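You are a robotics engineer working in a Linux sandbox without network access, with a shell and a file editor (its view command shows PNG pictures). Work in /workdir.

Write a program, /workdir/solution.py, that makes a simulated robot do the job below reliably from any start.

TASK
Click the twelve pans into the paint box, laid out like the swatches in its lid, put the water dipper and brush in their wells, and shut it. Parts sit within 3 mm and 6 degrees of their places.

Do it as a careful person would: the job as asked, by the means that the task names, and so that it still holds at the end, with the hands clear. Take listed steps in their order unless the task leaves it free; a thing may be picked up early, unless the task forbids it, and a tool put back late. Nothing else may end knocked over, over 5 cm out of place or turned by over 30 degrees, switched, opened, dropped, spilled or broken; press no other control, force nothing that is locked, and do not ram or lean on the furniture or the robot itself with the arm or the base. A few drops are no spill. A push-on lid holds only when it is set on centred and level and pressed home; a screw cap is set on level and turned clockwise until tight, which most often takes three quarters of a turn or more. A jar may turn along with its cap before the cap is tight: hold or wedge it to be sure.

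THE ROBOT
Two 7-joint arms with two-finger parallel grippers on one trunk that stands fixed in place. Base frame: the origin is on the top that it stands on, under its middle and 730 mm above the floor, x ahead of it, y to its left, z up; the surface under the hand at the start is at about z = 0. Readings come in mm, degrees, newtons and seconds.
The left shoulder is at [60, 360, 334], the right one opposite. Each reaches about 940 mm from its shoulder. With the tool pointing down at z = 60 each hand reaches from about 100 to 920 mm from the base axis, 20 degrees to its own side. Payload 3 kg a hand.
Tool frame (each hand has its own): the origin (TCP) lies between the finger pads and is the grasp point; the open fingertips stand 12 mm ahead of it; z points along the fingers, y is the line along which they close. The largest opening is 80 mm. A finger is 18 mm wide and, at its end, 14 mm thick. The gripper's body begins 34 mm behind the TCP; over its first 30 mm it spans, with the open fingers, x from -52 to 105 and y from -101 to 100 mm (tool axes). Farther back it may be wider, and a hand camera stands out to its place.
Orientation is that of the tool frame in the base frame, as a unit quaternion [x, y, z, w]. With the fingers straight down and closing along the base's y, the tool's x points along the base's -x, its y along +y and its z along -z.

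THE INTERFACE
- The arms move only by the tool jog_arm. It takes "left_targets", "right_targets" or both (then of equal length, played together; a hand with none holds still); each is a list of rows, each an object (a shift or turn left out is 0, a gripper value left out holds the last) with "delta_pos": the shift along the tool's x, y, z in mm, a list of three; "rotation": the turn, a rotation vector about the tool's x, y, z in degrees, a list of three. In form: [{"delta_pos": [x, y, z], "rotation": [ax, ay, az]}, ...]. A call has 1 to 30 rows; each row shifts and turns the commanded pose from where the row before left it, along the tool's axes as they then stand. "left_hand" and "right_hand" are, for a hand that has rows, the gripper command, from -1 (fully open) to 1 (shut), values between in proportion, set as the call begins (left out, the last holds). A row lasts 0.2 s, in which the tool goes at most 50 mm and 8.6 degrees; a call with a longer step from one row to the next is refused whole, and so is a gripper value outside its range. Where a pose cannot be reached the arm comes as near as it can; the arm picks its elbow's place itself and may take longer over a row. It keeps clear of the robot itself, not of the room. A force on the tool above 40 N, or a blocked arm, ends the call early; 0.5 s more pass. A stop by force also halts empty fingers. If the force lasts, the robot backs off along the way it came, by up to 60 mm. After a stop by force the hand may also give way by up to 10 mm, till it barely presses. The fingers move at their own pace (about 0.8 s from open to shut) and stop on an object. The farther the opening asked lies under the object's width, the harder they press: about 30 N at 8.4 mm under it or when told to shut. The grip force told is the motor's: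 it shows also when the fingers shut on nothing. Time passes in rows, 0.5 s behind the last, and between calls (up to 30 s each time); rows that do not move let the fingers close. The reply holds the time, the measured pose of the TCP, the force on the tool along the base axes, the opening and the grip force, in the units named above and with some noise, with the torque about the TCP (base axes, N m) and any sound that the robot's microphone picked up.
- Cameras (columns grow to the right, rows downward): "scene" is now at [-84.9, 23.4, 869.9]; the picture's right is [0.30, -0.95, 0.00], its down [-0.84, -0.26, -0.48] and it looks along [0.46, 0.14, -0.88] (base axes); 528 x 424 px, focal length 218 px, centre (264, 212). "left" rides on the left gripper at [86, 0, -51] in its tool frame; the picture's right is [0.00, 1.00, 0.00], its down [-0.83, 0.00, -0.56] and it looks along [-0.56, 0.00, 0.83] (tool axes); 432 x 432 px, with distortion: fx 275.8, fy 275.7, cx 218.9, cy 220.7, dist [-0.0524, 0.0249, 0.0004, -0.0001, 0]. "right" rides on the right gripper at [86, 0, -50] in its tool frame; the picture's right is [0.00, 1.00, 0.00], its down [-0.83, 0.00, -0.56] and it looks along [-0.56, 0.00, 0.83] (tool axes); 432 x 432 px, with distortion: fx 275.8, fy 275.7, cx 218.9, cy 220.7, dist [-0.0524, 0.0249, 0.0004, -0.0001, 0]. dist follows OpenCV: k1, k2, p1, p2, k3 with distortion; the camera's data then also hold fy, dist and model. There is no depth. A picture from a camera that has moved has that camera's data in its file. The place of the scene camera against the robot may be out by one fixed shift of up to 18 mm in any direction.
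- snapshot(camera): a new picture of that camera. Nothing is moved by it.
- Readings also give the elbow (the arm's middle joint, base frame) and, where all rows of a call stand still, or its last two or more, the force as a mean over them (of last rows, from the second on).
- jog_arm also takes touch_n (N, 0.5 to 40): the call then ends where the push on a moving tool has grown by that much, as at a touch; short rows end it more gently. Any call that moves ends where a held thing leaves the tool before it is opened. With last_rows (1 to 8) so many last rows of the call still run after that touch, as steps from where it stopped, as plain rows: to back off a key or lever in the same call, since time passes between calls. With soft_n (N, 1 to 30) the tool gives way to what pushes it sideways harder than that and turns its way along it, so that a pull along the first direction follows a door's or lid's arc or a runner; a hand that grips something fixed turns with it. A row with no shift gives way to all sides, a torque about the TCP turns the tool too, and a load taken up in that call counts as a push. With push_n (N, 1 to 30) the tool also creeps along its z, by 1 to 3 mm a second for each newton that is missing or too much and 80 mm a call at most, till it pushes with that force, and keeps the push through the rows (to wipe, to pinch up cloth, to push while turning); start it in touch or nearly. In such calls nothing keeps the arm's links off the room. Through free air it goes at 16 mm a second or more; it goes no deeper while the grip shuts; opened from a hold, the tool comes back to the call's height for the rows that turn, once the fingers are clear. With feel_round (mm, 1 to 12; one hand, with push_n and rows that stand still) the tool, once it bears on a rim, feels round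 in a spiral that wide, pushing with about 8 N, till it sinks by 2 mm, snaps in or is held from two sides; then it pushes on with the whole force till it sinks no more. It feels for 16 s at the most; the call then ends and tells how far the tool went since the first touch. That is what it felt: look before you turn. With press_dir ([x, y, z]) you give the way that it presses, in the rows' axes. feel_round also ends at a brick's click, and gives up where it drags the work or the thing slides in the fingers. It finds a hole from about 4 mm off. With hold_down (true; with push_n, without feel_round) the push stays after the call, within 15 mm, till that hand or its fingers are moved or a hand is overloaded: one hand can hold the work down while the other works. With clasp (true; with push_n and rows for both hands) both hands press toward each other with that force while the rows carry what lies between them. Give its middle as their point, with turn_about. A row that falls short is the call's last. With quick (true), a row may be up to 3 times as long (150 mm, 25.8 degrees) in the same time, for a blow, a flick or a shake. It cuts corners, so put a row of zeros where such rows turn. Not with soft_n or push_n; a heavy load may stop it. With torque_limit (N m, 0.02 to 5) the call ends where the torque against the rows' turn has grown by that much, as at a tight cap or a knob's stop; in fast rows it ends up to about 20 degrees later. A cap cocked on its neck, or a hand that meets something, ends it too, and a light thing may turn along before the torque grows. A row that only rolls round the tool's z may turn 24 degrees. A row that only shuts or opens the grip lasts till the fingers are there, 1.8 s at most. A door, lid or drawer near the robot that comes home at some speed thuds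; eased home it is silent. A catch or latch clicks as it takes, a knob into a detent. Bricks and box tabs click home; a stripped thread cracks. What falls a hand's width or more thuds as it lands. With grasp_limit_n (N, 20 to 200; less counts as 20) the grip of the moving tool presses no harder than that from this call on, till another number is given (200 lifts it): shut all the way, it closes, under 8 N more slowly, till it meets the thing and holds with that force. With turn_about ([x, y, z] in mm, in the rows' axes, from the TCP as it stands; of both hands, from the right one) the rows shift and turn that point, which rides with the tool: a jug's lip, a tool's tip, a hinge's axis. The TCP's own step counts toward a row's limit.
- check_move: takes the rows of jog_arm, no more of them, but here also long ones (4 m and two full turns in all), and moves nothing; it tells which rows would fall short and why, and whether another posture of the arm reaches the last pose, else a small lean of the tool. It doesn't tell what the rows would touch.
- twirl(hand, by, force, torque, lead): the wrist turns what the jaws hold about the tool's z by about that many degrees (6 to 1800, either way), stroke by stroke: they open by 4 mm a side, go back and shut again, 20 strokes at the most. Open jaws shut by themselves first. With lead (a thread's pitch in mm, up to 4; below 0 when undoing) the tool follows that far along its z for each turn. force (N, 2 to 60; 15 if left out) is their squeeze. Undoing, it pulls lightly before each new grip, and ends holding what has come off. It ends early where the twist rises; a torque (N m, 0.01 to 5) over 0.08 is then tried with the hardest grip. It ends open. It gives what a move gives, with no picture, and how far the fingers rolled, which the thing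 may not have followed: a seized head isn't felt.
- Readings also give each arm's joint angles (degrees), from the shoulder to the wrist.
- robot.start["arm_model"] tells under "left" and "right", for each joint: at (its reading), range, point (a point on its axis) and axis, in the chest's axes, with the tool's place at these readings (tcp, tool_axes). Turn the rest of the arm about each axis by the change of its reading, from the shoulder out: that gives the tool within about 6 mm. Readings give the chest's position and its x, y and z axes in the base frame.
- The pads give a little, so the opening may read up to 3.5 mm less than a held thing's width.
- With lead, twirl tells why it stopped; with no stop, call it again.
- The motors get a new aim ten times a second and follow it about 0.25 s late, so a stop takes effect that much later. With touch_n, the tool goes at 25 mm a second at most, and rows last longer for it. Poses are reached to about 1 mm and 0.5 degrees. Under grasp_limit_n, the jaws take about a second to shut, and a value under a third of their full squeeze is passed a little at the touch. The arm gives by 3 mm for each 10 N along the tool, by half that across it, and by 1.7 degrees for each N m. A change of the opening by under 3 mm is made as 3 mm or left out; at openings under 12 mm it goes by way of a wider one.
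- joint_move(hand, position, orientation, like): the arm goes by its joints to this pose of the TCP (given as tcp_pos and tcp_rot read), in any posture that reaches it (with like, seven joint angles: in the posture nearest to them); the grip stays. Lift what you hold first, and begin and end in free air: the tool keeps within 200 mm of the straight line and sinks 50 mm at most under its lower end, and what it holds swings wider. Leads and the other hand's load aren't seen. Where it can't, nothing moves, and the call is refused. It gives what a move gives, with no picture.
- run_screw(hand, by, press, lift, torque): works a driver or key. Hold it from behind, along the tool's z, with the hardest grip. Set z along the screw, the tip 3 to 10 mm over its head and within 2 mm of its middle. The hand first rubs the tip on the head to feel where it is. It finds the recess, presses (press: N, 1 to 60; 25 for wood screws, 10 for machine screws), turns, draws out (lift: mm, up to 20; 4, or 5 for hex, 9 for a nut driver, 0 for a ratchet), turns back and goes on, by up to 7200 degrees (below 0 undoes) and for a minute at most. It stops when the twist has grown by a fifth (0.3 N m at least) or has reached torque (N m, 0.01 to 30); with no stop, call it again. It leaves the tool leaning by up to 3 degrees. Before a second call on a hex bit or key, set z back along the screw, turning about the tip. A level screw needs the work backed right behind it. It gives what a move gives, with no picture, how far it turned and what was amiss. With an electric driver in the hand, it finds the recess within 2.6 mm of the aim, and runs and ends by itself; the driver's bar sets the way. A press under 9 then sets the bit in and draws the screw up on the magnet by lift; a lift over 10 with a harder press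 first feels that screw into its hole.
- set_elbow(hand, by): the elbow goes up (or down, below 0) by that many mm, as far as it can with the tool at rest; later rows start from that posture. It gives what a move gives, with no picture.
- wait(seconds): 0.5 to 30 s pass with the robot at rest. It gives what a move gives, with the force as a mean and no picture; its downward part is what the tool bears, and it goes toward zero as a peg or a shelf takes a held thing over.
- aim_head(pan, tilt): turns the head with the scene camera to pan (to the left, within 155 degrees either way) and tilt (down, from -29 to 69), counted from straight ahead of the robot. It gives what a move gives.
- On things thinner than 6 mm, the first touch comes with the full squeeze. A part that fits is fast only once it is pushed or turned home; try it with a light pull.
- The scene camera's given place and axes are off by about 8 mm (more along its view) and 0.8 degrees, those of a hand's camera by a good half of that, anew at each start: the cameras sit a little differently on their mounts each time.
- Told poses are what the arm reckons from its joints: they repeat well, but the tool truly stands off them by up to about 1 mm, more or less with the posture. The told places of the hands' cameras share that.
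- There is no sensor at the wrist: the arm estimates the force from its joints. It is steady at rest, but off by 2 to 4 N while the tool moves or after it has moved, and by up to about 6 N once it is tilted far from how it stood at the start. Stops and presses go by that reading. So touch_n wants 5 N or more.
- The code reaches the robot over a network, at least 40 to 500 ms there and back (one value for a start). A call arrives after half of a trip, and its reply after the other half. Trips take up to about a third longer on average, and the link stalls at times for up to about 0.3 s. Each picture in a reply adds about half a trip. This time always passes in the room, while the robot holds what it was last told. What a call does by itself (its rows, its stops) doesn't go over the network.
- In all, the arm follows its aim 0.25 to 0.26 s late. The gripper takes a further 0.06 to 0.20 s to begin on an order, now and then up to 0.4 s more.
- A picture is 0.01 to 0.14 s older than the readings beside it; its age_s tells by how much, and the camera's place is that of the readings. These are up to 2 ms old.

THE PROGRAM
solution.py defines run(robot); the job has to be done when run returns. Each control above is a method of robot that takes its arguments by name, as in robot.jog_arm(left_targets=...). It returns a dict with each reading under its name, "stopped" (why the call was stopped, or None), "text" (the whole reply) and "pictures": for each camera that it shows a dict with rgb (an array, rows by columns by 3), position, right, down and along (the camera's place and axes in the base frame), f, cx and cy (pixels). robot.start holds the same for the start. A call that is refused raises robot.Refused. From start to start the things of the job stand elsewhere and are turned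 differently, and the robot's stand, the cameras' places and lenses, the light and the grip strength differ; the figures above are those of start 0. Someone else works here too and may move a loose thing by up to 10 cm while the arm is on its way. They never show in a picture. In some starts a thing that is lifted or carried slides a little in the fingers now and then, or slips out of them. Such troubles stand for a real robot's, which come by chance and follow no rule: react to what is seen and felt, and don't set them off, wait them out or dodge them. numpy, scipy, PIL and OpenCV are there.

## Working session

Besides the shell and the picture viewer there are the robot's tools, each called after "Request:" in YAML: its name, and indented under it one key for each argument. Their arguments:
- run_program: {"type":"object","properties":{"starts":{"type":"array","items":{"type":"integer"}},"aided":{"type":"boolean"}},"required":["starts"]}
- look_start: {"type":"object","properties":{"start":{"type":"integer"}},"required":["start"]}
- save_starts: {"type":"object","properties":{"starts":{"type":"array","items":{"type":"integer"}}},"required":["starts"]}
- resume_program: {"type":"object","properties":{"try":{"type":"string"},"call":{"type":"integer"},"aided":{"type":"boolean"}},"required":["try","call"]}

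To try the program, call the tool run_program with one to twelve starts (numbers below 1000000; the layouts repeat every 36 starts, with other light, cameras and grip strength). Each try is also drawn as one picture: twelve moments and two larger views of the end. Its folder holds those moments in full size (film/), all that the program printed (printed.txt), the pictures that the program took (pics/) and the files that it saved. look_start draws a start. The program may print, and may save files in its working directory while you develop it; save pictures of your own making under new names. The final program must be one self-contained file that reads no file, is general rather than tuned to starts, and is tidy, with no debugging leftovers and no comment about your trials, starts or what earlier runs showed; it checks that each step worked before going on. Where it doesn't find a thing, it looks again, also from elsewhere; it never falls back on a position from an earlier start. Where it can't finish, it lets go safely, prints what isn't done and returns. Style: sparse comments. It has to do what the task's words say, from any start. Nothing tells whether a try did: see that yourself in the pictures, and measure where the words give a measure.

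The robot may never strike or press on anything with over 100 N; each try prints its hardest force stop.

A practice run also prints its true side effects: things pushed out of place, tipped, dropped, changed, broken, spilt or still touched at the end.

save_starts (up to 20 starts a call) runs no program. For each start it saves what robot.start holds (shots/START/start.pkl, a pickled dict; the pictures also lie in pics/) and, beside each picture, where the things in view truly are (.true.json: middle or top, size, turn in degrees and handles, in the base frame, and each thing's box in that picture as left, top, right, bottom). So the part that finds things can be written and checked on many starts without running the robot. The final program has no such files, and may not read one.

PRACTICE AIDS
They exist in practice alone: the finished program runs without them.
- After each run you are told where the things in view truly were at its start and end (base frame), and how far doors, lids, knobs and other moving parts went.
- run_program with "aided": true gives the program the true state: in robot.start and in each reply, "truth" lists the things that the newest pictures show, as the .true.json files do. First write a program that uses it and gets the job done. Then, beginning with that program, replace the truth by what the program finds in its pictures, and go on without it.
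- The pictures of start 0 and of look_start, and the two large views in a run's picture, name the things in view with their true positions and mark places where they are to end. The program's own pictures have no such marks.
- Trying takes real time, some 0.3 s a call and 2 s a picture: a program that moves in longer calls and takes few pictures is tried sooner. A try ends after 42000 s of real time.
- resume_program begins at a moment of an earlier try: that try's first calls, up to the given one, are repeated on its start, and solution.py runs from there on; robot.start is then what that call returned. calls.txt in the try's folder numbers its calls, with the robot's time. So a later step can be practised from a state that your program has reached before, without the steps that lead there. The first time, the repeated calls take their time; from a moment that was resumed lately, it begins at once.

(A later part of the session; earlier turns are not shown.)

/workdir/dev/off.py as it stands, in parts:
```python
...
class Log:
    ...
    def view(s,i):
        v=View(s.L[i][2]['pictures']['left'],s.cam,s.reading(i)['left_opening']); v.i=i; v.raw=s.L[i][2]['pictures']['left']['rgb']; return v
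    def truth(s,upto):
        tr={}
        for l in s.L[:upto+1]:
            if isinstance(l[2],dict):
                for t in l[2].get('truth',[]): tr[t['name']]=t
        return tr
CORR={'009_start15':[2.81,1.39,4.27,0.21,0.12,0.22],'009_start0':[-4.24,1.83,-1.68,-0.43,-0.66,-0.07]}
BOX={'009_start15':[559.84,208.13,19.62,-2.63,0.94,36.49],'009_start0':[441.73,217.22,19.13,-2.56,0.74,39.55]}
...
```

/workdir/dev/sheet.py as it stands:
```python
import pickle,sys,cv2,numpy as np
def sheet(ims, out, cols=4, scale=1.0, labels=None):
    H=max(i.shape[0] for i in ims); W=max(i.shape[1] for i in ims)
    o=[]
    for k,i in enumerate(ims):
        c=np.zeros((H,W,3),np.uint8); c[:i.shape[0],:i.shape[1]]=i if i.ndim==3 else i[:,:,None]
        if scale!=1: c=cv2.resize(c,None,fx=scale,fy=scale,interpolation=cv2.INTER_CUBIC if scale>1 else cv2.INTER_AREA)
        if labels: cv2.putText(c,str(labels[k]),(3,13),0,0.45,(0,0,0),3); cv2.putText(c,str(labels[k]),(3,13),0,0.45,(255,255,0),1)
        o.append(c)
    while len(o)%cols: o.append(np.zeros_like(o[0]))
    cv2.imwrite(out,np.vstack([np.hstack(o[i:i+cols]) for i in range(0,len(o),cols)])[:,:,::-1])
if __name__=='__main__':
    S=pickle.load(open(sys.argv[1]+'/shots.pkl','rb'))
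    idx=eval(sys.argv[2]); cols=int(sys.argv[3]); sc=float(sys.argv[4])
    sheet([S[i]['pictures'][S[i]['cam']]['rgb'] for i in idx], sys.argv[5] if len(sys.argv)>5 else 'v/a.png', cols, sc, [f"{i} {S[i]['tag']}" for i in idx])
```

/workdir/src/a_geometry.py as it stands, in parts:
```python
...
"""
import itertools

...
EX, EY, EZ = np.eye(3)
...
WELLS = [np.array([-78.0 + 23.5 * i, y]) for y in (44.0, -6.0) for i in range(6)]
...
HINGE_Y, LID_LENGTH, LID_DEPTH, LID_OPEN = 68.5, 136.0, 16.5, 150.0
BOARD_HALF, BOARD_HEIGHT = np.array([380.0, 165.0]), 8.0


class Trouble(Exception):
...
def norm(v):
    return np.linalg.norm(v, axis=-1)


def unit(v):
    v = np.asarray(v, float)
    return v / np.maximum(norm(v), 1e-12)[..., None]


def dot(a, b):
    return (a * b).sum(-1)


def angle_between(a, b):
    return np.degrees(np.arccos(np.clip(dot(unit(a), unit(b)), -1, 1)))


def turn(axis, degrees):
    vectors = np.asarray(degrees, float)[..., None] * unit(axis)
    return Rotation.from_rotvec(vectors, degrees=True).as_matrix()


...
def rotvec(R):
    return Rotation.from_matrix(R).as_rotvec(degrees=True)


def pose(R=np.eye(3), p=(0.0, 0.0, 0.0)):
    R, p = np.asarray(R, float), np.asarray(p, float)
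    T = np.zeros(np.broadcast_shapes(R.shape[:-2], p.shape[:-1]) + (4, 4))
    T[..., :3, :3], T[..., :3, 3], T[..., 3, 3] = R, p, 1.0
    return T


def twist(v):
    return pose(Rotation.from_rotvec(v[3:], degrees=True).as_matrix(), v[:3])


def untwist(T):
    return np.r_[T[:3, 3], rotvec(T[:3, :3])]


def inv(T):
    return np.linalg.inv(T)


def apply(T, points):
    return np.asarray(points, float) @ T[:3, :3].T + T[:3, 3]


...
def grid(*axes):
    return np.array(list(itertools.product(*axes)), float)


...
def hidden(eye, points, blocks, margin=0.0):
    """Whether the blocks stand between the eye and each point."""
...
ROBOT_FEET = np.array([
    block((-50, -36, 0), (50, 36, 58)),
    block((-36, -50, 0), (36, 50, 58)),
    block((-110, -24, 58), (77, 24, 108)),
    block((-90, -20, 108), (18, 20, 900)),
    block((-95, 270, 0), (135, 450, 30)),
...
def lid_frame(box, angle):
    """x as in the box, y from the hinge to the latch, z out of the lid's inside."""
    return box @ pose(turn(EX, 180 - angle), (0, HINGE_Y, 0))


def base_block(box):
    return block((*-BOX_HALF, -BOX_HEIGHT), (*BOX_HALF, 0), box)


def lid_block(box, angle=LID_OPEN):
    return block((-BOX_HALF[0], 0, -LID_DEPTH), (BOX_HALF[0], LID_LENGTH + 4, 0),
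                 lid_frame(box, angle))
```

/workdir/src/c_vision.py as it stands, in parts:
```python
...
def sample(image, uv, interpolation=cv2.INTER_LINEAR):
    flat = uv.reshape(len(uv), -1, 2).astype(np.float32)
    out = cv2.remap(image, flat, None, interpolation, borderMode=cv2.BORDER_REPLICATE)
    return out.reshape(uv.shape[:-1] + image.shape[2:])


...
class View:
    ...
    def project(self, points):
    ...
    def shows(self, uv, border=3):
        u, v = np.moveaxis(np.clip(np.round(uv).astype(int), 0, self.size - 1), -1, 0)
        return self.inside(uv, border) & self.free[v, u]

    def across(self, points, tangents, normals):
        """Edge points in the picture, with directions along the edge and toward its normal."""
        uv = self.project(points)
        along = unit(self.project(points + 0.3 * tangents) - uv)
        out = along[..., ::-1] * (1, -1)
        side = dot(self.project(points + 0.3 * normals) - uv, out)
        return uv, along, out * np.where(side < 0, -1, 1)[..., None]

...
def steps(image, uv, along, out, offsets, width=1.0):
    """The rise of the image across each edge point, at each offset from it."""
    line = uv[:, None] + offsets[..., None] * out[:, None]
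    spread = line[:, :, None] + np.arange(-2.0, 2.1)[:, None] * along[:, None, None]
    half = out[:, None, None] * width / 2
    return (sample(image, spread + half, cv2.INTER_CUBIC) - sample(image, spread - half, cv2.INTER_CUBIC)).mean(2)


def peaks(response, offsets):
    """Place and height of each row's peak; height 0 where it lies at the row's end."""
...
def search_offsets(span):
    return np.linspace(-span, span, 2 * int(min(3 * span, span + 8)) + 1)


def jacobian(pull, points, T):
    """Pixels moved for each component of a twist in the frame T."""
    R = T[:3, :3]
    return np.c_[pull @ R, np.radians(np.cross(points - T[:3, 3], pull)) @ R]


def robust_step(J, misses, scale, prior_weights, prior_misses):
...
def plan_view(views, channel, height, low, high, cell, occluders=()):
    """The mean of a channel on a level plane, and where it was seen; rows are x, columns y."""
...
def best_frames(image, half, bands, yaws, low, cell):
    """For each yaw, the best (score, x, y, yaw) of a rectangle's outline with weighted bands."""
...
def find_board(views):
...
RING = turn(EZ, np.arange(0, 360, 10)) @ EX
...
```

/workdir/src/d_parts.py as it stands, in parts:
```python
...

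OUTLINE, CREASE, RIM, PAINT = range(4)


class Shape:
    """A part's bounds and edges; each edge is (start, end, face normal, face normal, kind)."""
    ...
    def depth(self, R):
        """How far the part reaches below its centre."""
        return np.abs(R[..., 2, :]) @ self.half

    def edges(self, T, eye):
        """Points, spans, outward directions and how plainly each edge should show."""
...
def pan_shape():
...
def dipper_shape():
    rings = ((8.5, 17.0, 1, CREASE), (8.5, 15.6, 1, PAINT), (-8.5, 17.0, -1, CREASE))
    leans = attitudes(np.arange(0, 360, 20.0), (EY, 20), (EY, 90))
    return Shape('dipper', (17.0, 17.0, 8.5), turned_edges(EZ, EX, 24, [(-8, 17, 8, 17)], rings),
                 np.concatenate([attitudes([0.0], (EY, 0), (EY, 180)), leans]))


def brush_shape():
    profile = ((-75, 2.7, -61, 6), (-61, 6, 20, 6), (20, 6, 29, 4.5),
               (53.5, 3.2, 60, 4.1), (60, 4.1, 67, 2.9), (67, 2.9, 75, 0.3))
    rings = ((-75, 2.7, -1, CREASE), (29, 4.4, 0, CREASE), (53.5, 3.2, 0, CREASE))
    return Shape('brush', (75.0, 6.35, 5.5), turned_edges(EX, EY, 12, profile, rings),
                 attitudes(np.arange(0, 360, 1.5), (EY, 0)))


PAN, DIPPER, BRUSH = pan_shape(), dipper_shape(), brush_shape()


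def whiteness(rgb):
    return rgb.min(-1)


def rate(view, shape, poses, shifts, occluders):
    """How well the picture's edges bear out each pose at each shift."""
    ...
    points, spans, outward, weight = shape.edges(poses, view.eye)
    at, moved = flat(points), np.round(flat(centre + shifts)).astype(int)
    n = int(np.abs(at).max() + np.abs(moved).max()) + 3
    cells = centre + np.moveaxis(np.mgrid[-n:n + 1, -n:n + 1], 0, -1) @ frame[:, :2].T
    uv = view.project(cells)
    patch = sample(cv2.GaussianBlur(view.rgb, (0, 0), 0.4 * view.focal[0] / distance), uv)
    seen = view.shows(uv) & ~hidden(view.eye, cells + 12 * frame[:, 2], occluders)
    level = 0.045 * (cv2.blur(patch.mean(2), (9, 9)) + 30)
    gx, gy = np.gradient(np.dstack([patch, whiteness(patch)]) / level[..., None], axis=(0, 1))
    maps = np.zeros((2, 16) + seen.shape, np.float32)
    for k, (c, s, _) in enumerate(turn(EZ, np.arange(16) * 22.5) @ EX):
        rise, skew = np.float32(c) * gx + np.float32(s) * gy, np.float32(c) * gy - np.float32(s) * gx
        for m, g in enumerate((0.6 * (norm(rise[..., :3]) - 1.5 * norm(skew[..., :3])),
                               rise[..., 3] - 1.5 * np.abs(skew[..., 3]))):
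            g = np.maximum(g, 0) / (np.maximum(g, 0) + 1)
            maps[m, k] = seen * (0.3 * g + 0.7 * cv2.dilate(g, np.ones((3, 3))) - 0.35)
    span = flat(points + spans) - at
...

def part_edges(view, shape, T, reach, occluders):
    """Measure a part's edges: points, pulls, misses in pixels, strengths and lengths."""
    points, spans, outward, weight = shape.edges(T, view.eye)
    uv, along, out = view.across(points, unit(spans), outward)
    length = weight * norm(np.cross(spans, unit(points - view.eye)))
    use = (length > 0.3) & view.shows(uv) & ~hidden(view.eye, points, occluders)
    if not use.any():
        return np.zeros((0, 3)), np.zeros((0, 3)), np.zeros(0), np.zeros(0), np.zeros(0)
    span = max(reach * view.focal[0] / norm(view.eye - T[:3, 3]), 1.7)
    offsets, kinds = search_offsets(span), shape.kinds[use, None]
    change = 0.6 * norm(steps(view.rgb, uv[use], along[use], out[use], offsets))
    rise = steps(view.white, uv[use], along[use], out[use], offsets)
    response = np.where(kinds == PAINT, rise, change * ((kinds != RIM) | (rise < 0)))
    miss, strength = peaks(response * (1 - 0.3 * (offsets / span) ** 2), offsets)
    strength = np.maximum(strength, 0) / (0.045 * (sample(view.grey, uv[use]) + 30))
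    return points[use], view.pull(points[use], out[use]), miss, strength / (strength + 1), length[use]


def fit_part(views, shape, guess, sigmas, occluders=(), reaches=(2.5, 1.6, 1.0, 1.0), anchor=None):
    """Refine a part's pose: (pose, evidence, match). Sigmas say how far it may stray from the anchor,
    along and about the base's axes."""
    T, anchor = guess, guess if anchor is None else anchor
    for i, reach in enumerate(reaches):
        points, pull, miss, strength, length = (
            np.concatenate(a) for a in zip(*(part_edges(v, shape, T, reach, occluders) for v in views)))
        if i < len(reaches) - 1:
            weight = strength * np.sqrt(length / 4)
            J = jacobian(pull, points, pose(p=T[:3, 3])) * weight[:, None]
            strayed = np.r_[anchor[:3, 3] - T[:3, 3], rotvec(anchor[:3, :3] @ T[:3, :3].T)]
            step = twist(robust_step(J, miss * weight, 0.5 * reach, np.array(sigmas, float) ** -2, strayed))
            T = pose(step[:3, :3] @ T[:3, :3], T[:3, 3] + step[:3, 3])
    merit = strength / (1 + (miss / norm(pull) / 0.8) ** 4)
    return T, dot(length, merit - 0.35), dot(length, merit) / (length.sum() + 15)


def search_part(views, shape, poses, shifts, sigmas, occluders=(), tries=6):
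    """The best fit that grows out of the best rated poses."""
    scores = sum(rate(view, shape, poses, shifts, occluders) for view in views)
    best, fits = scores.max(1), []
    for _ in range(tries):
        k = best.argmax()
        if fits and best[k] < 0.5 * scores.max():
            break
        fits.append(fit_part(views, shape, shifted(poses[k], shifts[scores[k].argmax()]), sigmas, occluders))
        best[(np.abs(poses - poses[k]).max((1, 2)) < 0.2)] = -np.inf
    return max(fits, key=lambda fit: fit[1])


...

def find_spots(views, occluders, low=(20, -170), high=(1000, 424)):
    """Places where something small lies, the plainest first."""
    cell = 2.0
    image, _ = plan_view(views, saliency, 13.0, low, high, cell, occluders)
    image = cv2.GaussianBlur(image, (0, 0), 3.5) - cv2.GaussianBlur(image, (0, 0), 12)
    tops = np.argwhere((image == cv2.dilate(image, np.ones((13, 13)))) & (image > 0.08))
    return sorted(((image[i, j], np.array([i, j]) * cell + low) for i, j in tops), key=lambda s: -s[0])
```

View /workdir/v/a.png

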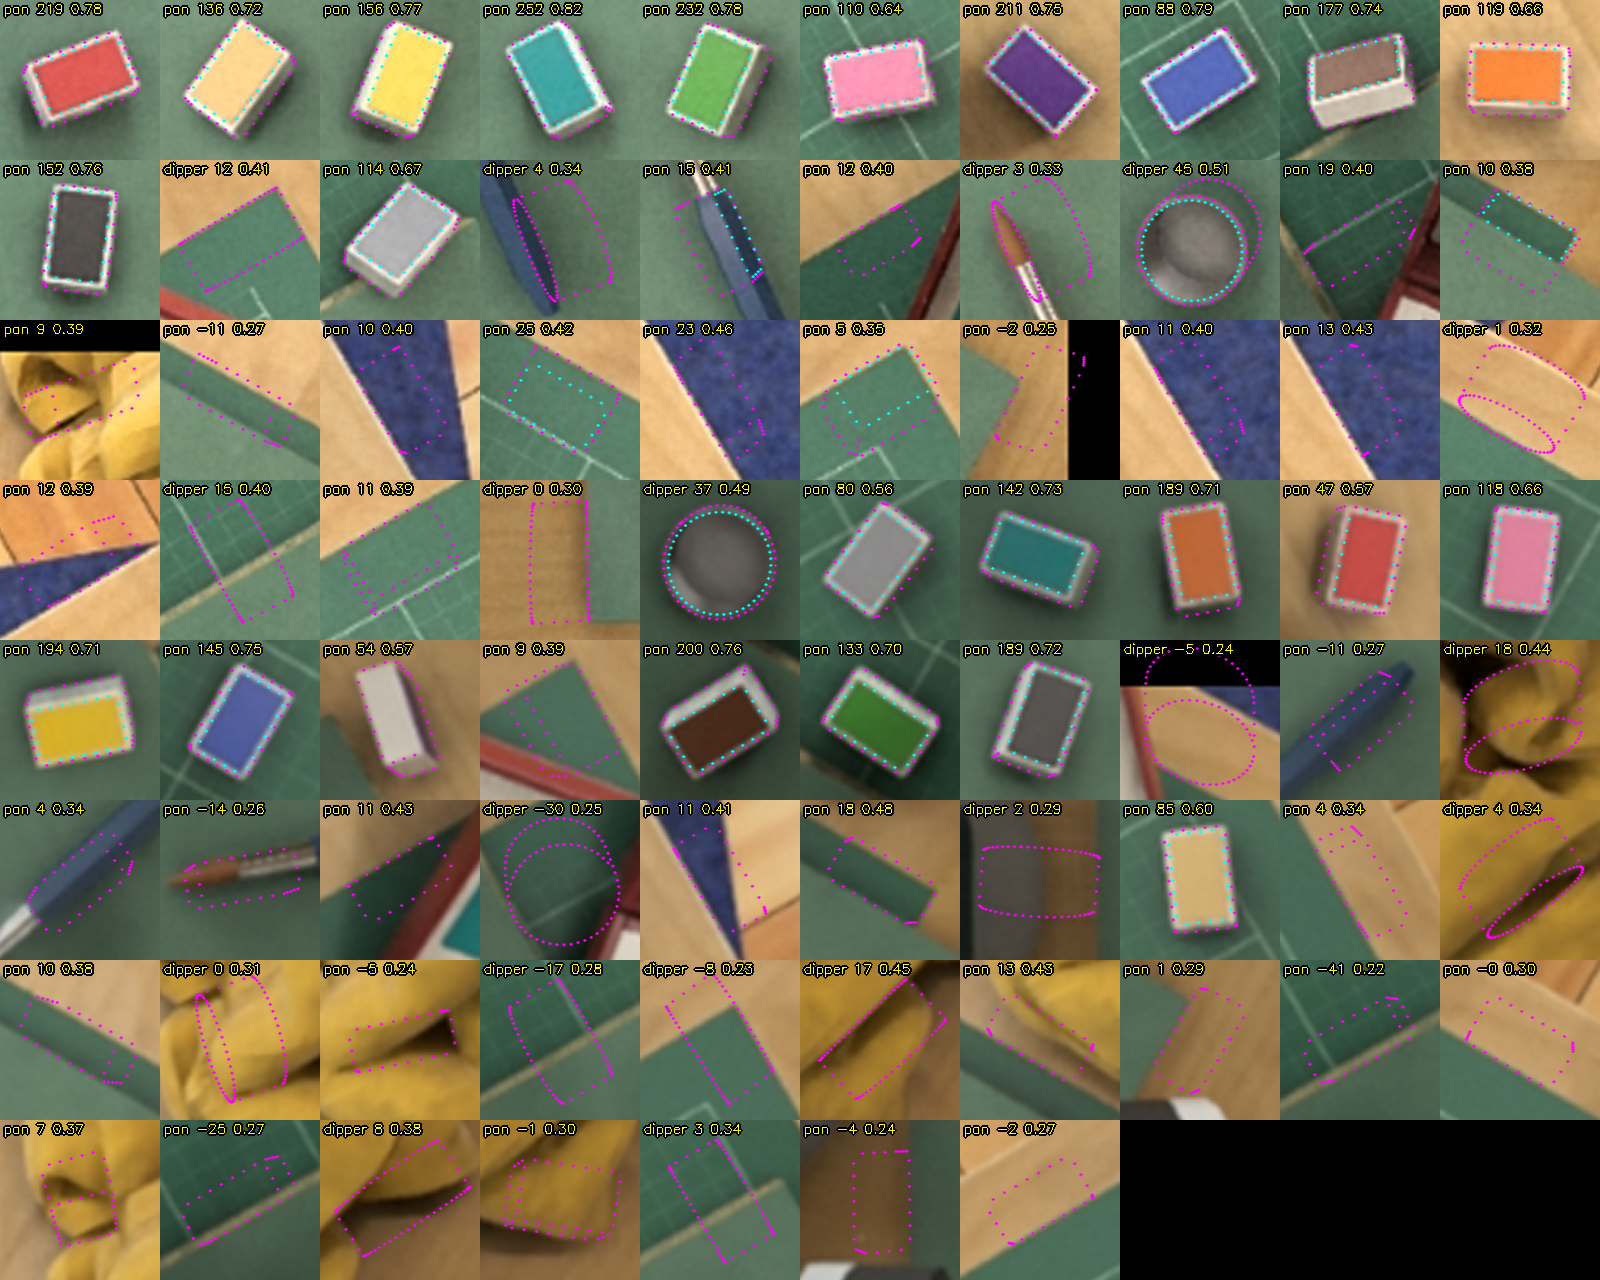

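```bash
cd /workdir && python3 - <<'E'
p='/workdir/src/d_parts.py'; s=open(p).read()
a=s.index("def part_edges("); b=s.index("def search_part(")
s=s[:a]+'''def part_edges(view, shape, T, reach, occluders):
    """Measure a part's edges: points, pulls, misses in pixels, strengths and lengths."""
    points, spans, outward, weight = shape.edges(T, view.eye)
    uv, along, out = view.across(points, unit(spans), outward)
    length = weight * norm(np.cross(spans, unit(points - view.eye)))
    use = (length > 0.3) & view.shows(uv) & ~hidden(view.eye, points, occluders)
    span = max(reach * view.focal[0] / norm(view.eye - T[:3, 3]), 1.7)
    offsets, kinds = search_offsets(span), shape.kinds[:, None]
    change = 0.6 * norm(steps(view.rgb, uv, along, out, offsets))
    rise = steps(view.white, uv, along, out, offsets)
    response = np.where(kinds == PAINT, rise, change * ((kinds != RIM) | (rise < 0)))
    miss, strength = peaks(response * (1 - 0.3 * (offsets / span) ** 2), offsets)
    strength = (np.maximum(strength, 0) / (0.035 * (sample(view.grey, uv) + 30))) ** 2
    return [a[use] for a in (points, view.pull(points, out), miss, strength / (strength + 1), length)]


def fit_part(views, shape, guess, sigmas, occluders=(), reaches=(2.5, 1.6, 1.0, 1.0), anchor=None):
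    """Refine a part's pose, which may stray from the anchor by the sigmas (base axes)."""
    T, anchor = guess, guess if anchor is None else anchor
    for i, reach in enumerate(reaches):
        points, pull, miss, strength, length = (
            np.concatenate(a) for a in zip(*(part_edges(v, shape, T, reach, occluders) for v in views)))
        if i < len(reaches) - 1:
            weight = strength * np.sqrt(length / 4)
            J = jacobian(pull, points, pose(p=T[:3, 3])) * weight[:, None]
            strayed = np.r_[anchor[:3, 3] - T[:3, 3], rotvec(anchor[:3, :3] @ T[:3, :3].T)]
            step = twist(robust_step(J, miss * weight, 0.5 * reach, np.array(sigmas, float) ** -2, strayed))
            T = pose(step[:3, :3] @ T[:3, :3], T[:3, 3] + step[:3, 3])
    merit = strength / (1 + (miss / norm(pull) / 0.8) ** 4)
    sides = length * np.maximum(RING[::3] @ unit(pull).T, 0) ** 2
    return Fit(T, dot(length, merit - 0.35), ((sides @ merit + 1) / (sides.sum(1) + 5)).min())


'''+s[b:]
s=s.replace("OUTLINE, CREASE, RIM, PAINT = range(4)\n","""OUTLINE, CREASE, RIM, PAINT = range(4)
# evidence grows with the length of edge that is borne out; match is the share on the worst side
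Fit = collections.namedtuple('Fit', 'pose evidence match')
""")
s=s.replace("key=lambda fit: fit[1])","key=lambda fit: fit.evidence)")
s=s.replace('''def whiteness(rgb):
    return rgb.min(-1)


''','').replace("whiteness(patch)","patch.min(2)")
s+='''def find_handle(views, occluders):
    """Where the brush's blue handle seems to lie: x, y and yaw, either way round."""
    def blue(view):
        return np.clip((view.rgb[..., 2] - view.rgb[..., :2].max(2)) / (view.grey + 10) * 8, 0, 1)

    image, _ = plan_view(views, blue, 13.0, AREA[0], AREA[1], 2.0, occluders)
    bands = ((-5, 0, 1.0), (4, 9, -1.0))
    return best_frames(image, np.array([50.0, 5.0]), bands, np.arange(0, 180, 4.0), AREA[0], 2.0)[0][1:]


'''
s=s.replace("def find_spots(views, occluders, low=(20, -170), high=(1000, 424)):","def find_spots(views, occluders):").replace("    cell = 2.0\n    image, _ = plan_view(views, saliency","    (low, high), cell = AREA, 2.0\n    image, _ = plan_view(views, saliency")
open(p,'w').write(s)
p='/workdir/src/a_geometry.py'; s=open(p).read()
s=s.replace("import itertools","import collections\nimport itertools").replace("BOARD_HALF, BOARD_HEIGHT = np.array([380.0, 165.0]), 8.0\n","BOARD_HALF, BOARD_HEIGHT = np.array([380.0, 165.0]), 8.0\nAREA = np.array([(-20.0, -190.0), (1020.0, 424.0)])\n")
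open(p,'w').write(s)
E
cat > /tmp/t3.py <<'E'
import sys,time; sys.path.insert(0,'/workdir/dev')
from off import *
ims=[];labs=[];D=[]
for run in CORR:
    g=Log(run,CORR[run]); box=twist(np.array(BOX[run]))
    allv=[g.view(i) for i in g.snaps]; views=allv[:8]
    occ=np.concatenate([[base_block(box),lid_block(box)],ROBOT_FEET])
    board=find_board(views)
    S=find_spots(views,occ)
    tr=g.truth(g.snaps[8]); F=[];G=[]
    for s,xy in S:
        n,tt=min(tr.items(),key=lambda a:norm(np.array(a[1]['centre'][:2])-xy))
        c=np.r_[xy,13]
        vs=sorted([v for v in views if v.shows(v.project(c),12) and not hidden(v.eye,c,occ)],key=lambda v:norm(v.eye-c))[:3]
        if not vs: continue
        d=(np.abs(apply(inv(board),c)[:2])-BOARD_HALF).max()
        floors=[f for f,ok in ((0,d>-12),(8,d<8)) if ok]
        out=[]
        for sh in (PAN,DIPPER):
            poses=np.concatenate([pose(sh.attitudes,np.r_[xy,f]+sh.depth(sh.attitudes)[:,None]*EZ) for f in floors])
            out.append(search_part(vs,sh,poses,grid(np.arange(-7.5,8,1.5),np.arange(-7.5,8,1.5),[0]),(9,9,1.5,12,12,20),occ)+(sh,))
        T,ev,m,sh=max(out,key=lambda f:f[1])
        true=sh.name in n and norm(T[:3,3]-tt['centre'])<4
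        (G if true else F).append('%s%.0f/%.2f'%(sh.name[0],ev,m))
        if true and sh is PAN:
            for v in allv:
                if v.shows(v.project(T[:3,3]),12) and not hidden(v.eye,c,occ) and dot(unit(v.eye-c),T[:3,2])>0.3:
                    f=fit_part([v],PAN,T,(2,2,.3,1,1,1),occ)
                    if f.match>0.3:
                        pt=np.median(sample(v.rgb,v.project(apply(f.pose,grid(np.linspace(-5,5,5),np.linspace(-10,10,9),[6.5])))),0)
                        P=PAN.points[PAN.kinds==PAINT]+0.6*PAN.second[PAN.kinds==PAINT]
                        rim=sample(v.rgb,v.project(apply(f.pose,P[:,None]+np.linspace(-.8,.8,5)[:,None]*PAN.second[PAN.kinds==PAINT][:,None])))
                        rim=rim[np.arange(len(rim)),rim.min(2).argmax(1)]
                        D.append((run,n.split()[0],v.i,norm(v.eye-c),angle_between(v.eye-c,T[:3,2]),pt,np.median(rim,0),f.match))
    print(G);print(F)
    x,y,yaw=find_handle(views,occ); c=np.array([x,y,13.5]); R=turn(EZ,(yaw+np.arange(-6,6.1,1.5)+np.array([[0],[180]])).ravel())
    vs=sorted([v for v in views if v.shows(v.project(c),12)],key=lambda v:norm(v.eye-c))[:3]
    f=search_part(vs,BRUSH,pose(R,c+23*R[:,:,0]),grid(np.arange(-12,12.1,1.5),np.arange(-12,12.1,1.5),[0]),(9,9,1,1,1,20),occ); print('brush',untwist(f.pose),f[1:],tr['watercolor brush'])
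    # lid
    for v in allv[:14]:
        L=lid_frame(box,150); 
        if v.shows(v.project(apply(L,(-20,65,-14))),60):
            y,x=np.mgrid[140:-4:-0.4,-104:104:0.4]; im=np.clip(sample(v.rgb,v.project(apply(L,np.stack([x,y,0*x-14],-1)))),0,255).astype(np.uint8).copy()
            for i in range(6):
                for u in range(20,121,10): cv2.circle(im,(int((-78+23.5*i+104)/.4),int((140-u)/.4)),2 if u%50 else 4,(0,0,0),-1)
            ims.append(im); labs.append(v.i)
sheet(ims,'v/a.png',3,1,labs)
pickle.dump(D,open('/tmp/col.pkl','wb'))
for d in sorted(D,key=lambda d:d[1]):
    if d[1] in('gray','black','brown','beige'): print(d[0][-2:],d[1],d[2],'d%3.0f a%2.0f'%d[3:5],d[5].round(),d[6].round(),(d[5]/d[6]).round(2),'%.2f'%d[7])
E
python3 /tmp/t3.py
```

```text
['p269/0.78', 'p183/0.81', 'p201/0.84', 'p307/0.90', 'p289/0.81', 'p151/0.62', 'p271/0.81', 'p104/0.78', 'p217/0.76', 'p172/0.76', 'p186/0.56', 'p154/0.68', 'd75/0.49']
['p18/0.13', 'd9/0.10', 'p20/0.26', 'p17/0.08', 'd7/0.07', 'p40/0.26', 'p23/0.07', 'p13/0.16', 'p14/0.22', 'p42/0.05', 'p13/0.27', 'p10/0.12', 'p30/0.12', 'p17/0.14', 'd2/0.20', 'p-1/0.09', 'p14/0.14', 'p18/0.26', 'd11/0.10', 'p23/0.13', 'd28/0.25', 'p16/0.09', 'p5/0.08', 'p7/0.07']
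brush [834.54 -37.24  13.29   0.09  -0.16  54.14] (np.float64(125.14918578711433), np.float64(0.5655955078707441)) {'name': 'watercolor brush', 'centre': [835.0, -37.0, 14.0], 'size': [150.0, 13.0, 11.0], 'yaw': 54.0, 'tilt': 0, 'foot_top_z': [8.0, 19.0]}
['d65/0.47', 'p121/0.49', 'p181/0.75', 'p249/0.61', 'p71/0.59', 'p162/0.68', 'p260/0.80', 'p186/0.77', 'p80/0.58', 'p256/0.83', 'p174/0.77', 'p245/0.70', 'p122/0.58']
['p15/0.08', 'd1/0.10', 'p17/0.12', 'p1/0.08', 'p17/0.16', 'p-6/0.04', 'p16/0.13', 'd-15/0.23', 'p15/0.15', 'd11/0.24', 'p28/0.08', 'd5/0.15', 'p6/0.05', 'd8/0.08', 'p19/0.08', 'd4/0.14', 'p16/0.13', 'p-1/0.08', 'd-12/0.14', 'p8/0.04', 'd23/0.19', 'p22/0.08', 'p2/0.10', 'p-29/0.10', 'd2/0.08', 'p17/0.09', 'p-12/0.14', 'd13/0.21', 'p5/0.24', 'd15/0.12', 'p-2/0.06', 'p-5/0.04']
brush [725.91 -16.17  13.67   0.56  -0.03 162.47] (np.float64(172.61379720681035), np.float64(0.5970916381865662)) {'name': 'watercolor brush', 'centre': [724.0, -17.0, 14.0], 'size': [150.0, 13.0, 11.0], 'yaw': 162.0, 'tilt': 0, 'foot_top_z': [8.0, 19.0]}
15 beige 16 d292 a20 [254. 215. 145.] [238. 228. 188.] [1.07 0.94 0.77] 0.80
15 beige 19 d374 a43 [216. 174. 103.] [204. 185. 151.] [1.06 0.94 0.68] 0.71
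15 beige 155 d167 a33 [223. 180. 105.] [229. 218. 196.] [0.97 0.83 0.54] 0.82
15 beige 161 d168 a56 [196. 156.  85.] [200. 182. 143.] [0.98 0.86 0.6 ] 0.61
15 beige 189 d142 a 1 [232. 191. 120.] [241. 229. 203.] [0.96 0.84 0.59] 0.88
15 beige 195 d126 a62 [183. 146.  78.] [201. 185. 140.] [0.91 0.79 0.56] 0.58
15 beige 201 d173 a37 [152. 120.  67.] [160. 130.  98.] [0.95 0.92 0.68] 0.51
t0 beige 10 d350 a36 [201. 164.  97.] [188. 166. 127.] [1.07 0.99 0.76] 0.47
t0 beige 13 d282 a 8 [210. 177. 117.] [192. 182. 150.] [1.09 0.97 0.78] 0.56
t0 beige 178 d159 a32 [138. 108.  57.] [147. 139. 119.] [0.94 0.78 0.48] 0.85
t0 beige 190 d135 a 5 [215. 179. 114.] [212. 204. 182.] [1.01 0.88 0.62] 0.87
t0 beige 196 d127 a43 [131. 102.  53.] [137. 129. 111.] [0.95 0.79 0.48] 0.67
15 black 22 d282 a15 [86. 81. 78.] [198. 198. 187.] [0.43 0.41 0.42] 0.44
15 black 25 d342 a36 [95. 89. 86.] [179. 183. 172.] [0.53 0.49 0.5 ] 0.62
15 black 37 d308 a58 [47. 45. 43.] [127. 136. 120.] [0.37 0.33 0.36] 0.45
15 black 77 d189 a59 [78. 73. 69.] [156. 154. 142.] [0.5  0.48 0.49] 0.42
15 black 107 d143 a 1 [49. 47. 44.] [188. 184. 174.] [0.26 0.26 0.25] 0.88
15 black 113 d127 a41 [62. 59. 55.] [187. 183. 173.] [0.33 0.32 0.32] 0.82
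15 black 119 d174 a36 [61. 58. 57.] [192. 186. 174.] [0.32 0.31 0.33] 0.86
t0 black 10 d368 a42 [39. 37. 34.] [124. 125. 117.] [0.31 0.3  0.29] 0.69
t0 black 19 d306 a24 [54. 52. 50.] [138. 138. 130.] [0.39 0.37 0.38] 0.71
t0 black 22 d294 a18 [86. 83. 80.] [144. 145. 136.] [0.6  0.57 0.59] 0.57
t0 black 108 d142 a 0 [43. 41. 39.] [162. 161. 151.] [0.27 0.26 0.26] 0.88
t0 black 114 d134 a41 [35. 33. 31.] [155. 155. 145.] [0.23 0.21 0.22] 0.64
15 brown 10 d311 a54 [130.  82.  57.] [185. 175. 159.] [0.7  0.47 0.36] 0.71
15 brown 13 d289 a43 [152. 119. 104.] [208. 201. 188.] [0.73 0.59 0.55] 0.68
15 brown 31 d261 a72 [101.  65.  44.] [122. 110.  94.] [0.82 0.59 0.47] 0.39
15 brown 131 d138 a57 [116.  78.  59.] [200. 183. 172.] [0.58 0.43 0.34] 0.41
15 brown 137 d125 a14 [152. 121. 105.] [231. 222. 213.] [0.66 0.54 0.5 ] 0.86
15 brown 143 d152 a29 [150. 116. 100.] [227. 219. 210.] [0.66 0.53 0.48] 0.88
15 brown 149 d179 a 7 [112.  80.  64.] [211. 208. 198.] [0.53 0.38 0.32] 0.74
15 brown 161 d 99 a45 [140. 105.  88.] [243. 238. 228.] [0.57 0.44 0.39] 0.80
15 brown 173 d244 a12 [135.  96.  78.] [206. 200. 187.] [0.66 0.48 0.42] 0.63
t0 brown 10 d302 a24 [72. 42. 27.] [133. 129. 118.] [0.54 0.33 0.23] 0.75
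t0 brown 13 d341 a35 [75. 46. 31.] [117. 115. 102.] [0.65 0.4  0.3 ] 0.56
t0 brown 16 d356 a38 [122.  83.  67.] [160. 150. 138.] [0.76 0.55 0.49] 0.66
t0 brown 19 d314 a27 [118.  87.  73.] [150. 143. 131.] [0.79 0.6  0.56] 0.73
t0 brown 132 d142 a20 [104.  65.  46.] [202. 199. 186.] [0.52 0.33 0.25] 0.87
t0 brown 138 d102 a24 [77. 54. 43.] [155. 153. 146.] [0.49 0.35 0.29] 0.84
t0 brown 144 d142 a 0 [98. 67. 53.] [179. 174. 163.] [0.55 0.39 0.32] 0.88
t0 brown 150 d132 a42 [72. 41. 25.] [149. 144. 133.] [0.48 0.29 0.19] 0.69
t0 brown 156 d166 a37 [74. 44. 29.] [157. 152. 141.] [0.47 0.29 0.2 ] 0.34
15 gray 13 d297 a26 [177. 178. 179.] [210. 210. 203.] [0.85 0.85 0.88] 0.71
15 gray 16 d341 a65 [195. 197. 197.] [186. 192. 185.] [1.04 1.03 1.07] 0.48
15 gray 189 d176 a63 [178. 179. 181.] [202. 201. 194.] [0.88 0.89 0.93] 0.50
15 gray 201 d139 a31 [202. 205. 206.] [242. 242. 232.] [0.84 0.85 0.89] 0.81
15 gray 207 d123 a45 [158. 157. 159.] [208. 201. 194.] [0.76 0.78 0.82] 0.64
t0 gray 10 d310 a27 [142. 141. 141.] [158. 160. 153.] [0.9  0.88 0.92] 0.58
t0 gray 13 d293 a14 [140. 139. 138.] [160. 164. 156.] [0.87 0.85 0.88] 0.45
t0 gray 126 d229 a67 [137. 135. 135.] [157. 161. 152.] [0.87 0.84 0.89] 0.36
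t0 gray 132 d208 a48 [139. 139. 139.] [174. 177. 167.] [0.8  0.78 0.83] 0.43
t0 gray 178 d134 a 5 [93. 93. 92.] [148. 146. 136.] [0.62 0.64 0.67] 0.87
t0 gray 184 d127 a49 [82. 82. 82.] [131. 129. 122.] [0.63 0.64 0.67] 0.49
t0 gray 190 d160 a30 [139. 139. 139.] [193. 193. 185.] [0.72 0.72 0.75] 0.78
t0 gray 196 d 95 a17 [98. 98. 99.] [161. 156. 147.] [0.61 0.63 0.67] 0.43
```

View /workdir/v/a.png

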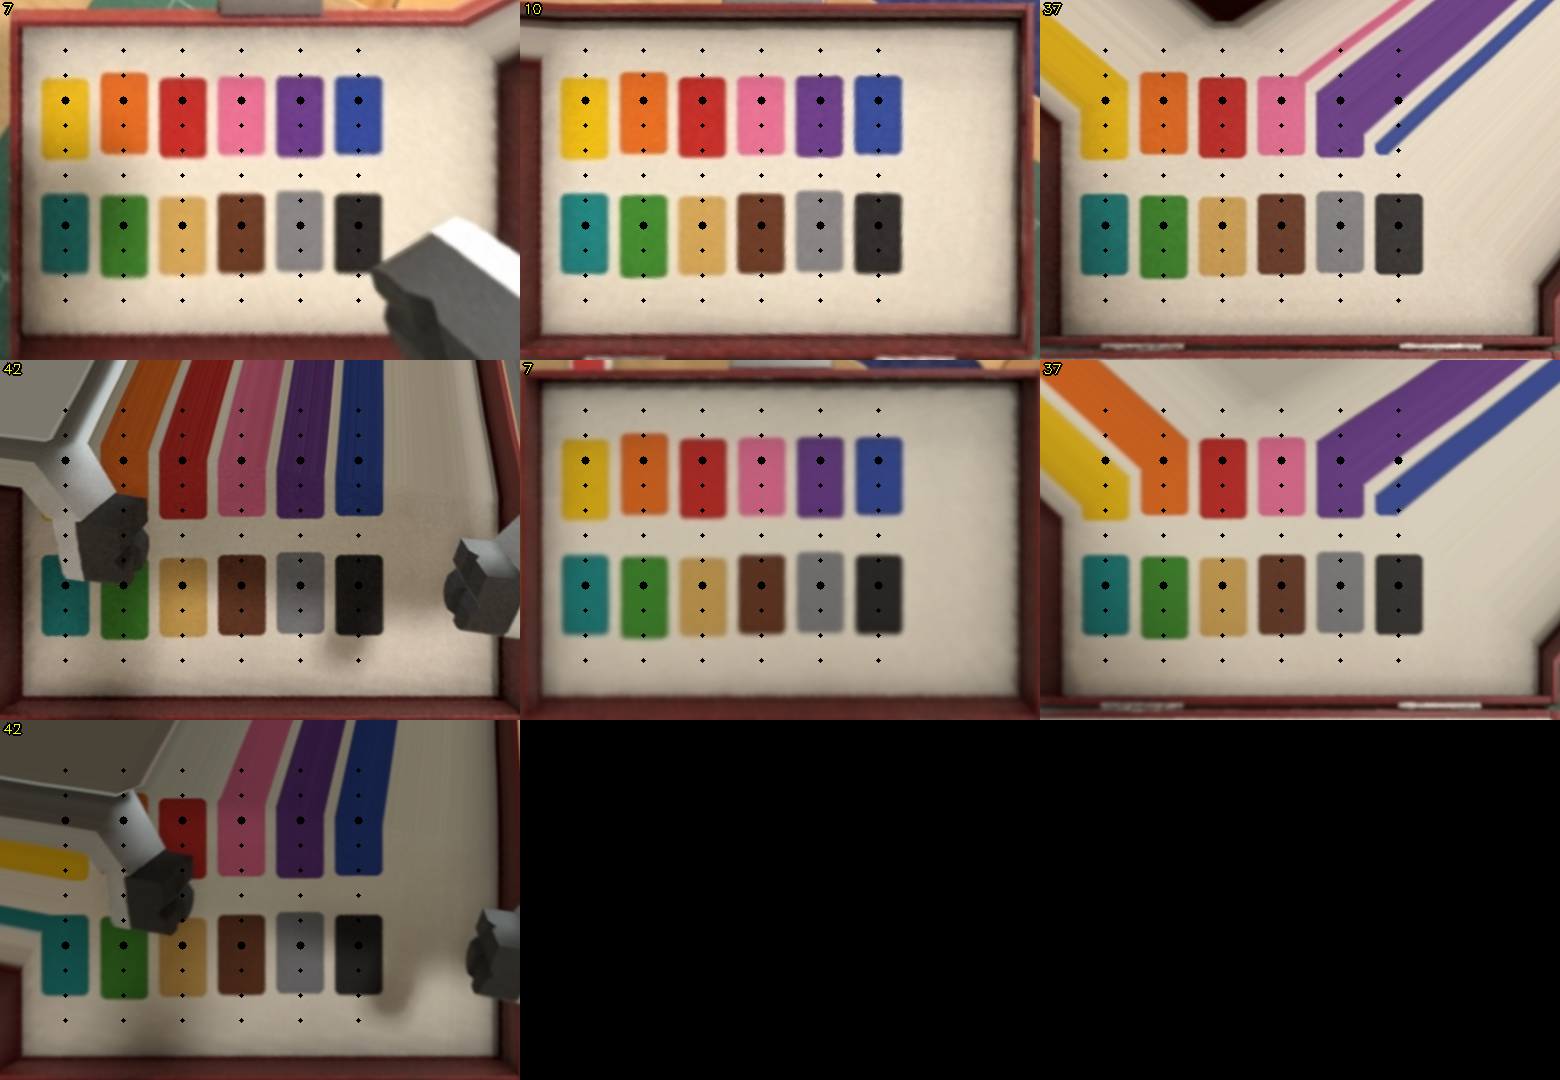

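```bash
cd /workdir && cat >> src/d_parts.py <<'E'
def read_swatches(view, box):
    """Each swatch's linear colour as a share of the paper's brightness; None unless all are plain."""
    def colours(centres, half):
        patch = grid(*(np.linspace(-h, h, 5) for h in half), [0])
        uv = view.project(apply(lid_frame(box, LID_OPEN), centres[:, None] + patch))
        rgb = sample(view.rgb, uv)
        return (np.median(rgb, 1) / 255) ** 2.2, view.shows(uv).all() and rgb.std(1).max() < 22

    paint, plain = colours(SWATCHES, (5, 9))
    paper, _ = colours(SWATCHES * (1, 0, 1) + SWATCHES.mean(0) * EY, (6, 3))
    swatches = paint / paper.mean(1, keepdims=True)
    return swatches if plain and swatches.min(1).max() < 0.7 else None


def colour_costs(view, T, swatches):
    """How badly each swatch explains a pan's paint, allowing for shade and glare."""
    paint = np.median(sample(view.rgb, view.project(apply(T, PAINT_PATCH))), 0)
    edge = PAN.kinds == PAINT
    rim = PAN.points[edge, None] + np.linspace(0, 1.4, 5)[:, None] * PAN.second[edge, None]
    white = (np.median(sample(view.grey, view.project(apply(T, rim))).max(1)) / 255) ** 2.2
    white *= np.exp(norm(view.eye - T[:3, 3]) / 1000)
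    light, glare = grid(np.linspace(-1, 1, 41), np.linspace(0, 0.8, 25) ** 2).T
    linear = white * (np.exp(light)[:, None] * swatches[:, None] + glare[:, None])
    miss = norm(255 * np.minimum(linear, 1) ** (1 / 2.2) - paint) / (3 + 0.025 * paint.max())
    return np.sqrt((miss ** 2 + (light / 0.3) ** 2 + glare / 0.04).min(1))


E
python3 - <<'E'
p='/workdir/src/d_parts.py'; s=open(p).read()
s=s.replace("PAN, DIPPER, BRUSH = pan_shape(), dipper_shape(), brush_shape()\n","PAN, DIPPER, BRUSH = pan_shape(), dipper_shape(), brush_shape()\nPAINT_PATCH = grid(np.linspace(-5, 5, 5), np.linspace(-10, 10, 9), [6.5])\n")
open(p,'w').write(s)
p='/workdir/src/a_geometry.py'; s=open(p).read()
s=s.replace("BOARD_HALF, BOARD_HEIGHT =","SWATCHES = np.array([(x, 93.5 if y > 0 else 46.5, -14.0) for x, y in WELLS])\nBOARD_HALF, BOARD_HEIGHT =")
open(p,'w').write(s)
s=open('/tmp/t3.py').read()
s=s.replace("    S=find_spots(views,occ)\n","    S=find_spots(views,occ); sw=[read_swatches(v,box) for v in allv[:14]]; print([x is not None for x in sw]); sw=[x for x in sw if x is not None][0]\n")
s=s.replace("f.match))\n","f.match,colour_costs(v,f.pose,sw)))\n")
s=s[:s.index("for d in sorted(D")]+'''N='yellow orange red pink purple blue teal green beige brown gray black'.split()
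for n in N:
    o=[]
    for d in D:
        if d[1]==n:
            c=d[8].copy(); own=c[N.index(n)]; c[N.index(n)]=99; o.append('%.1f/%.1f%s'%(own,c.min(),N[c.argmin()][:3]))
    print(n,' '.join(o))
'''
open('/tmp/t3.py','w').write(s)
E
python3 /tmp/t3.py | grep -v "^\['"
```

```text
[False, False, True, False, False, False, False, False, False, False, False, False, False, False]
brush [834.54 -37.24  13.29   0.09  -0.16  54.14] (np.float64(125.14918578711433), np.float64(0.5655955078707441)) {'name': 'watercolor brush', 'centre': [835.0, -37.0, 14.0], 'size': [150.0, 13.0, 11.0], 'yaw': 54.0, 'tilt': 0, 'foot_top_z': [8.0, 19.0]}
[False, True, False, False, False, False, False, False, False, False, False, False, False, False]
brush [725.91 -16.17  13.67   0.56  -0.03 162.47] (np.float64(172.61379720681035), np.float64(0.5970916381865662)) {'name': 'watercolor brush', 'centre': [724.0, -17.0, 14.0], 'size': [150.0, 13.0, 11.0], 'yaw': 162.0, 'tilt': 0, 'foot_top_z': [8.0, 19.0]}
yellow 0.9/4.2ora 1.8/2.0bei 0.8/6.0bei 1.4/4.7bei 0.8/6.1bei 0.6/5.7ora 0.9/5.5bei 0.4/6.1bei 0.9/5.1bei 1.6/2.7bei 0.6/6.6ora 1.2/5.7bei 1.7/2.8bei 1.3/4.2bei 1.1/4.8bei 1.2/5.8bei
orange 2.2/3.4bei 1.3/5.5yel 1.5/5.1bei 0.6/4.9red 1.1/5.5red 1.5/4.6red 0.7/5.4red 0.4/4.9red 1.9/4.5bei 1.0/4.9red 0.5/4.6red 0.5/5.6red 0.7/4.9red
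red 1.0/5.3ora 1.4/4.8ora 1.6/3.7ora 1.1/4.6ora 0.9/5.5ora 0.9/5.0ora 1.4/3.7ora 1.8/3.7ora 1.4/4.0ora
pink 1.7/4.1red 1.6/4.2red 1.7/4.2red 1.0/4.1red 1.4/4.1red 0.6/3.8red 1.9/4.0red 1.6/4.4red 1.7/4.3red 1.2/4.3red 1.7/3.9red 1.1/4.1red 1.4/3.6red 5.4/4.4gra 0.7/3.9red
purple 1.1/5.4blu 1.1/6.0blu 1.5/5.4blu 1.0/5.6blu
blue 1.9/7.3pur 1.4/6.1pur 0.8/7.6pur 1.4/6.7pur 0.9/7.8pur 1.1/8.3pur 1.4/6.3pur 1.9/6.9pur 2.0/6.1pur 0.8/7.5pur 1.1/6.9pur 0.9/6.3pur 1.5/5.3pur 1.5/6.3pur 1.8/6.6pur
teal 1.2/9.7blu 1.7/9.3blu 2.2/7.1blu 0.7/8.8blu 1.3/8.7blu 0.8/8.3blu 1.1/9.2blu 0.9/8.8blu 1.1/7.4blu 1.5/7.6blu 0.8/7.1blu
green 1.1/9.1tea 2.0/8.6tea 1.9/8.0tea 0.8/9.0tea 1.5/8.4tea 0.4/9.8tea 0.9/8.5tea 2.3/7.4tea 1.1/9.0tea 0.5/9.1tea 0.7/8.5tea 2.4/6.1gra 1.3/7.4tea 0.4/8.8tea 0.8/9.3tea 0.1/8.9tea
beige 1.8/3.0yel 1.1/2.6yel 1.1/2.6yel 0.7/2.3yel 1.5/2.8yel 0.4/2.4yel 1.0/2.3yel 1.3/2.4yel 1.9/2.8yel 0.4/2.4yel 1.7/2.7yel 0.3/2.2yel
brown 1.9/3.9ora 2.1/4.3bei 3.3/2.7bei 1.4/4.5red 2.1/4.3bei 1.9/4.4bei 1.4/5.5red 1.7/5.2red 1.6/4.5red 0.3/4.9red 1.3/4.0red 2.3/3.7red 2.6/3.6bei 0.8/5.4red 1.2/4.9bla 1.1/4.7red 0.4/4.9red 0.5/5.6red
gray 1.8/3.5bla 3.1/4.6pur 2.6/4.0bla 2.4/3.9bla 1.6/3.4bla 2.2/3.7bla 2.1/3.6bla 2.1/3.7bla 1.7/3.4bla 0.3/2.7bla 0.4/2.7bla 1.1/3.0bla 0.5/2.7bla
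black 1.5/3.6gra 1.9/2.6gra 1.0/4.4bro 2.1/2.3gra 0.4/6.1bro 1.1/4.7bro 0.9/5.1bro 0.8/4.6bro 1.2/3.9bro 2.3/1.0gra 0.7/5.0bro 0.1/5.6bro
```

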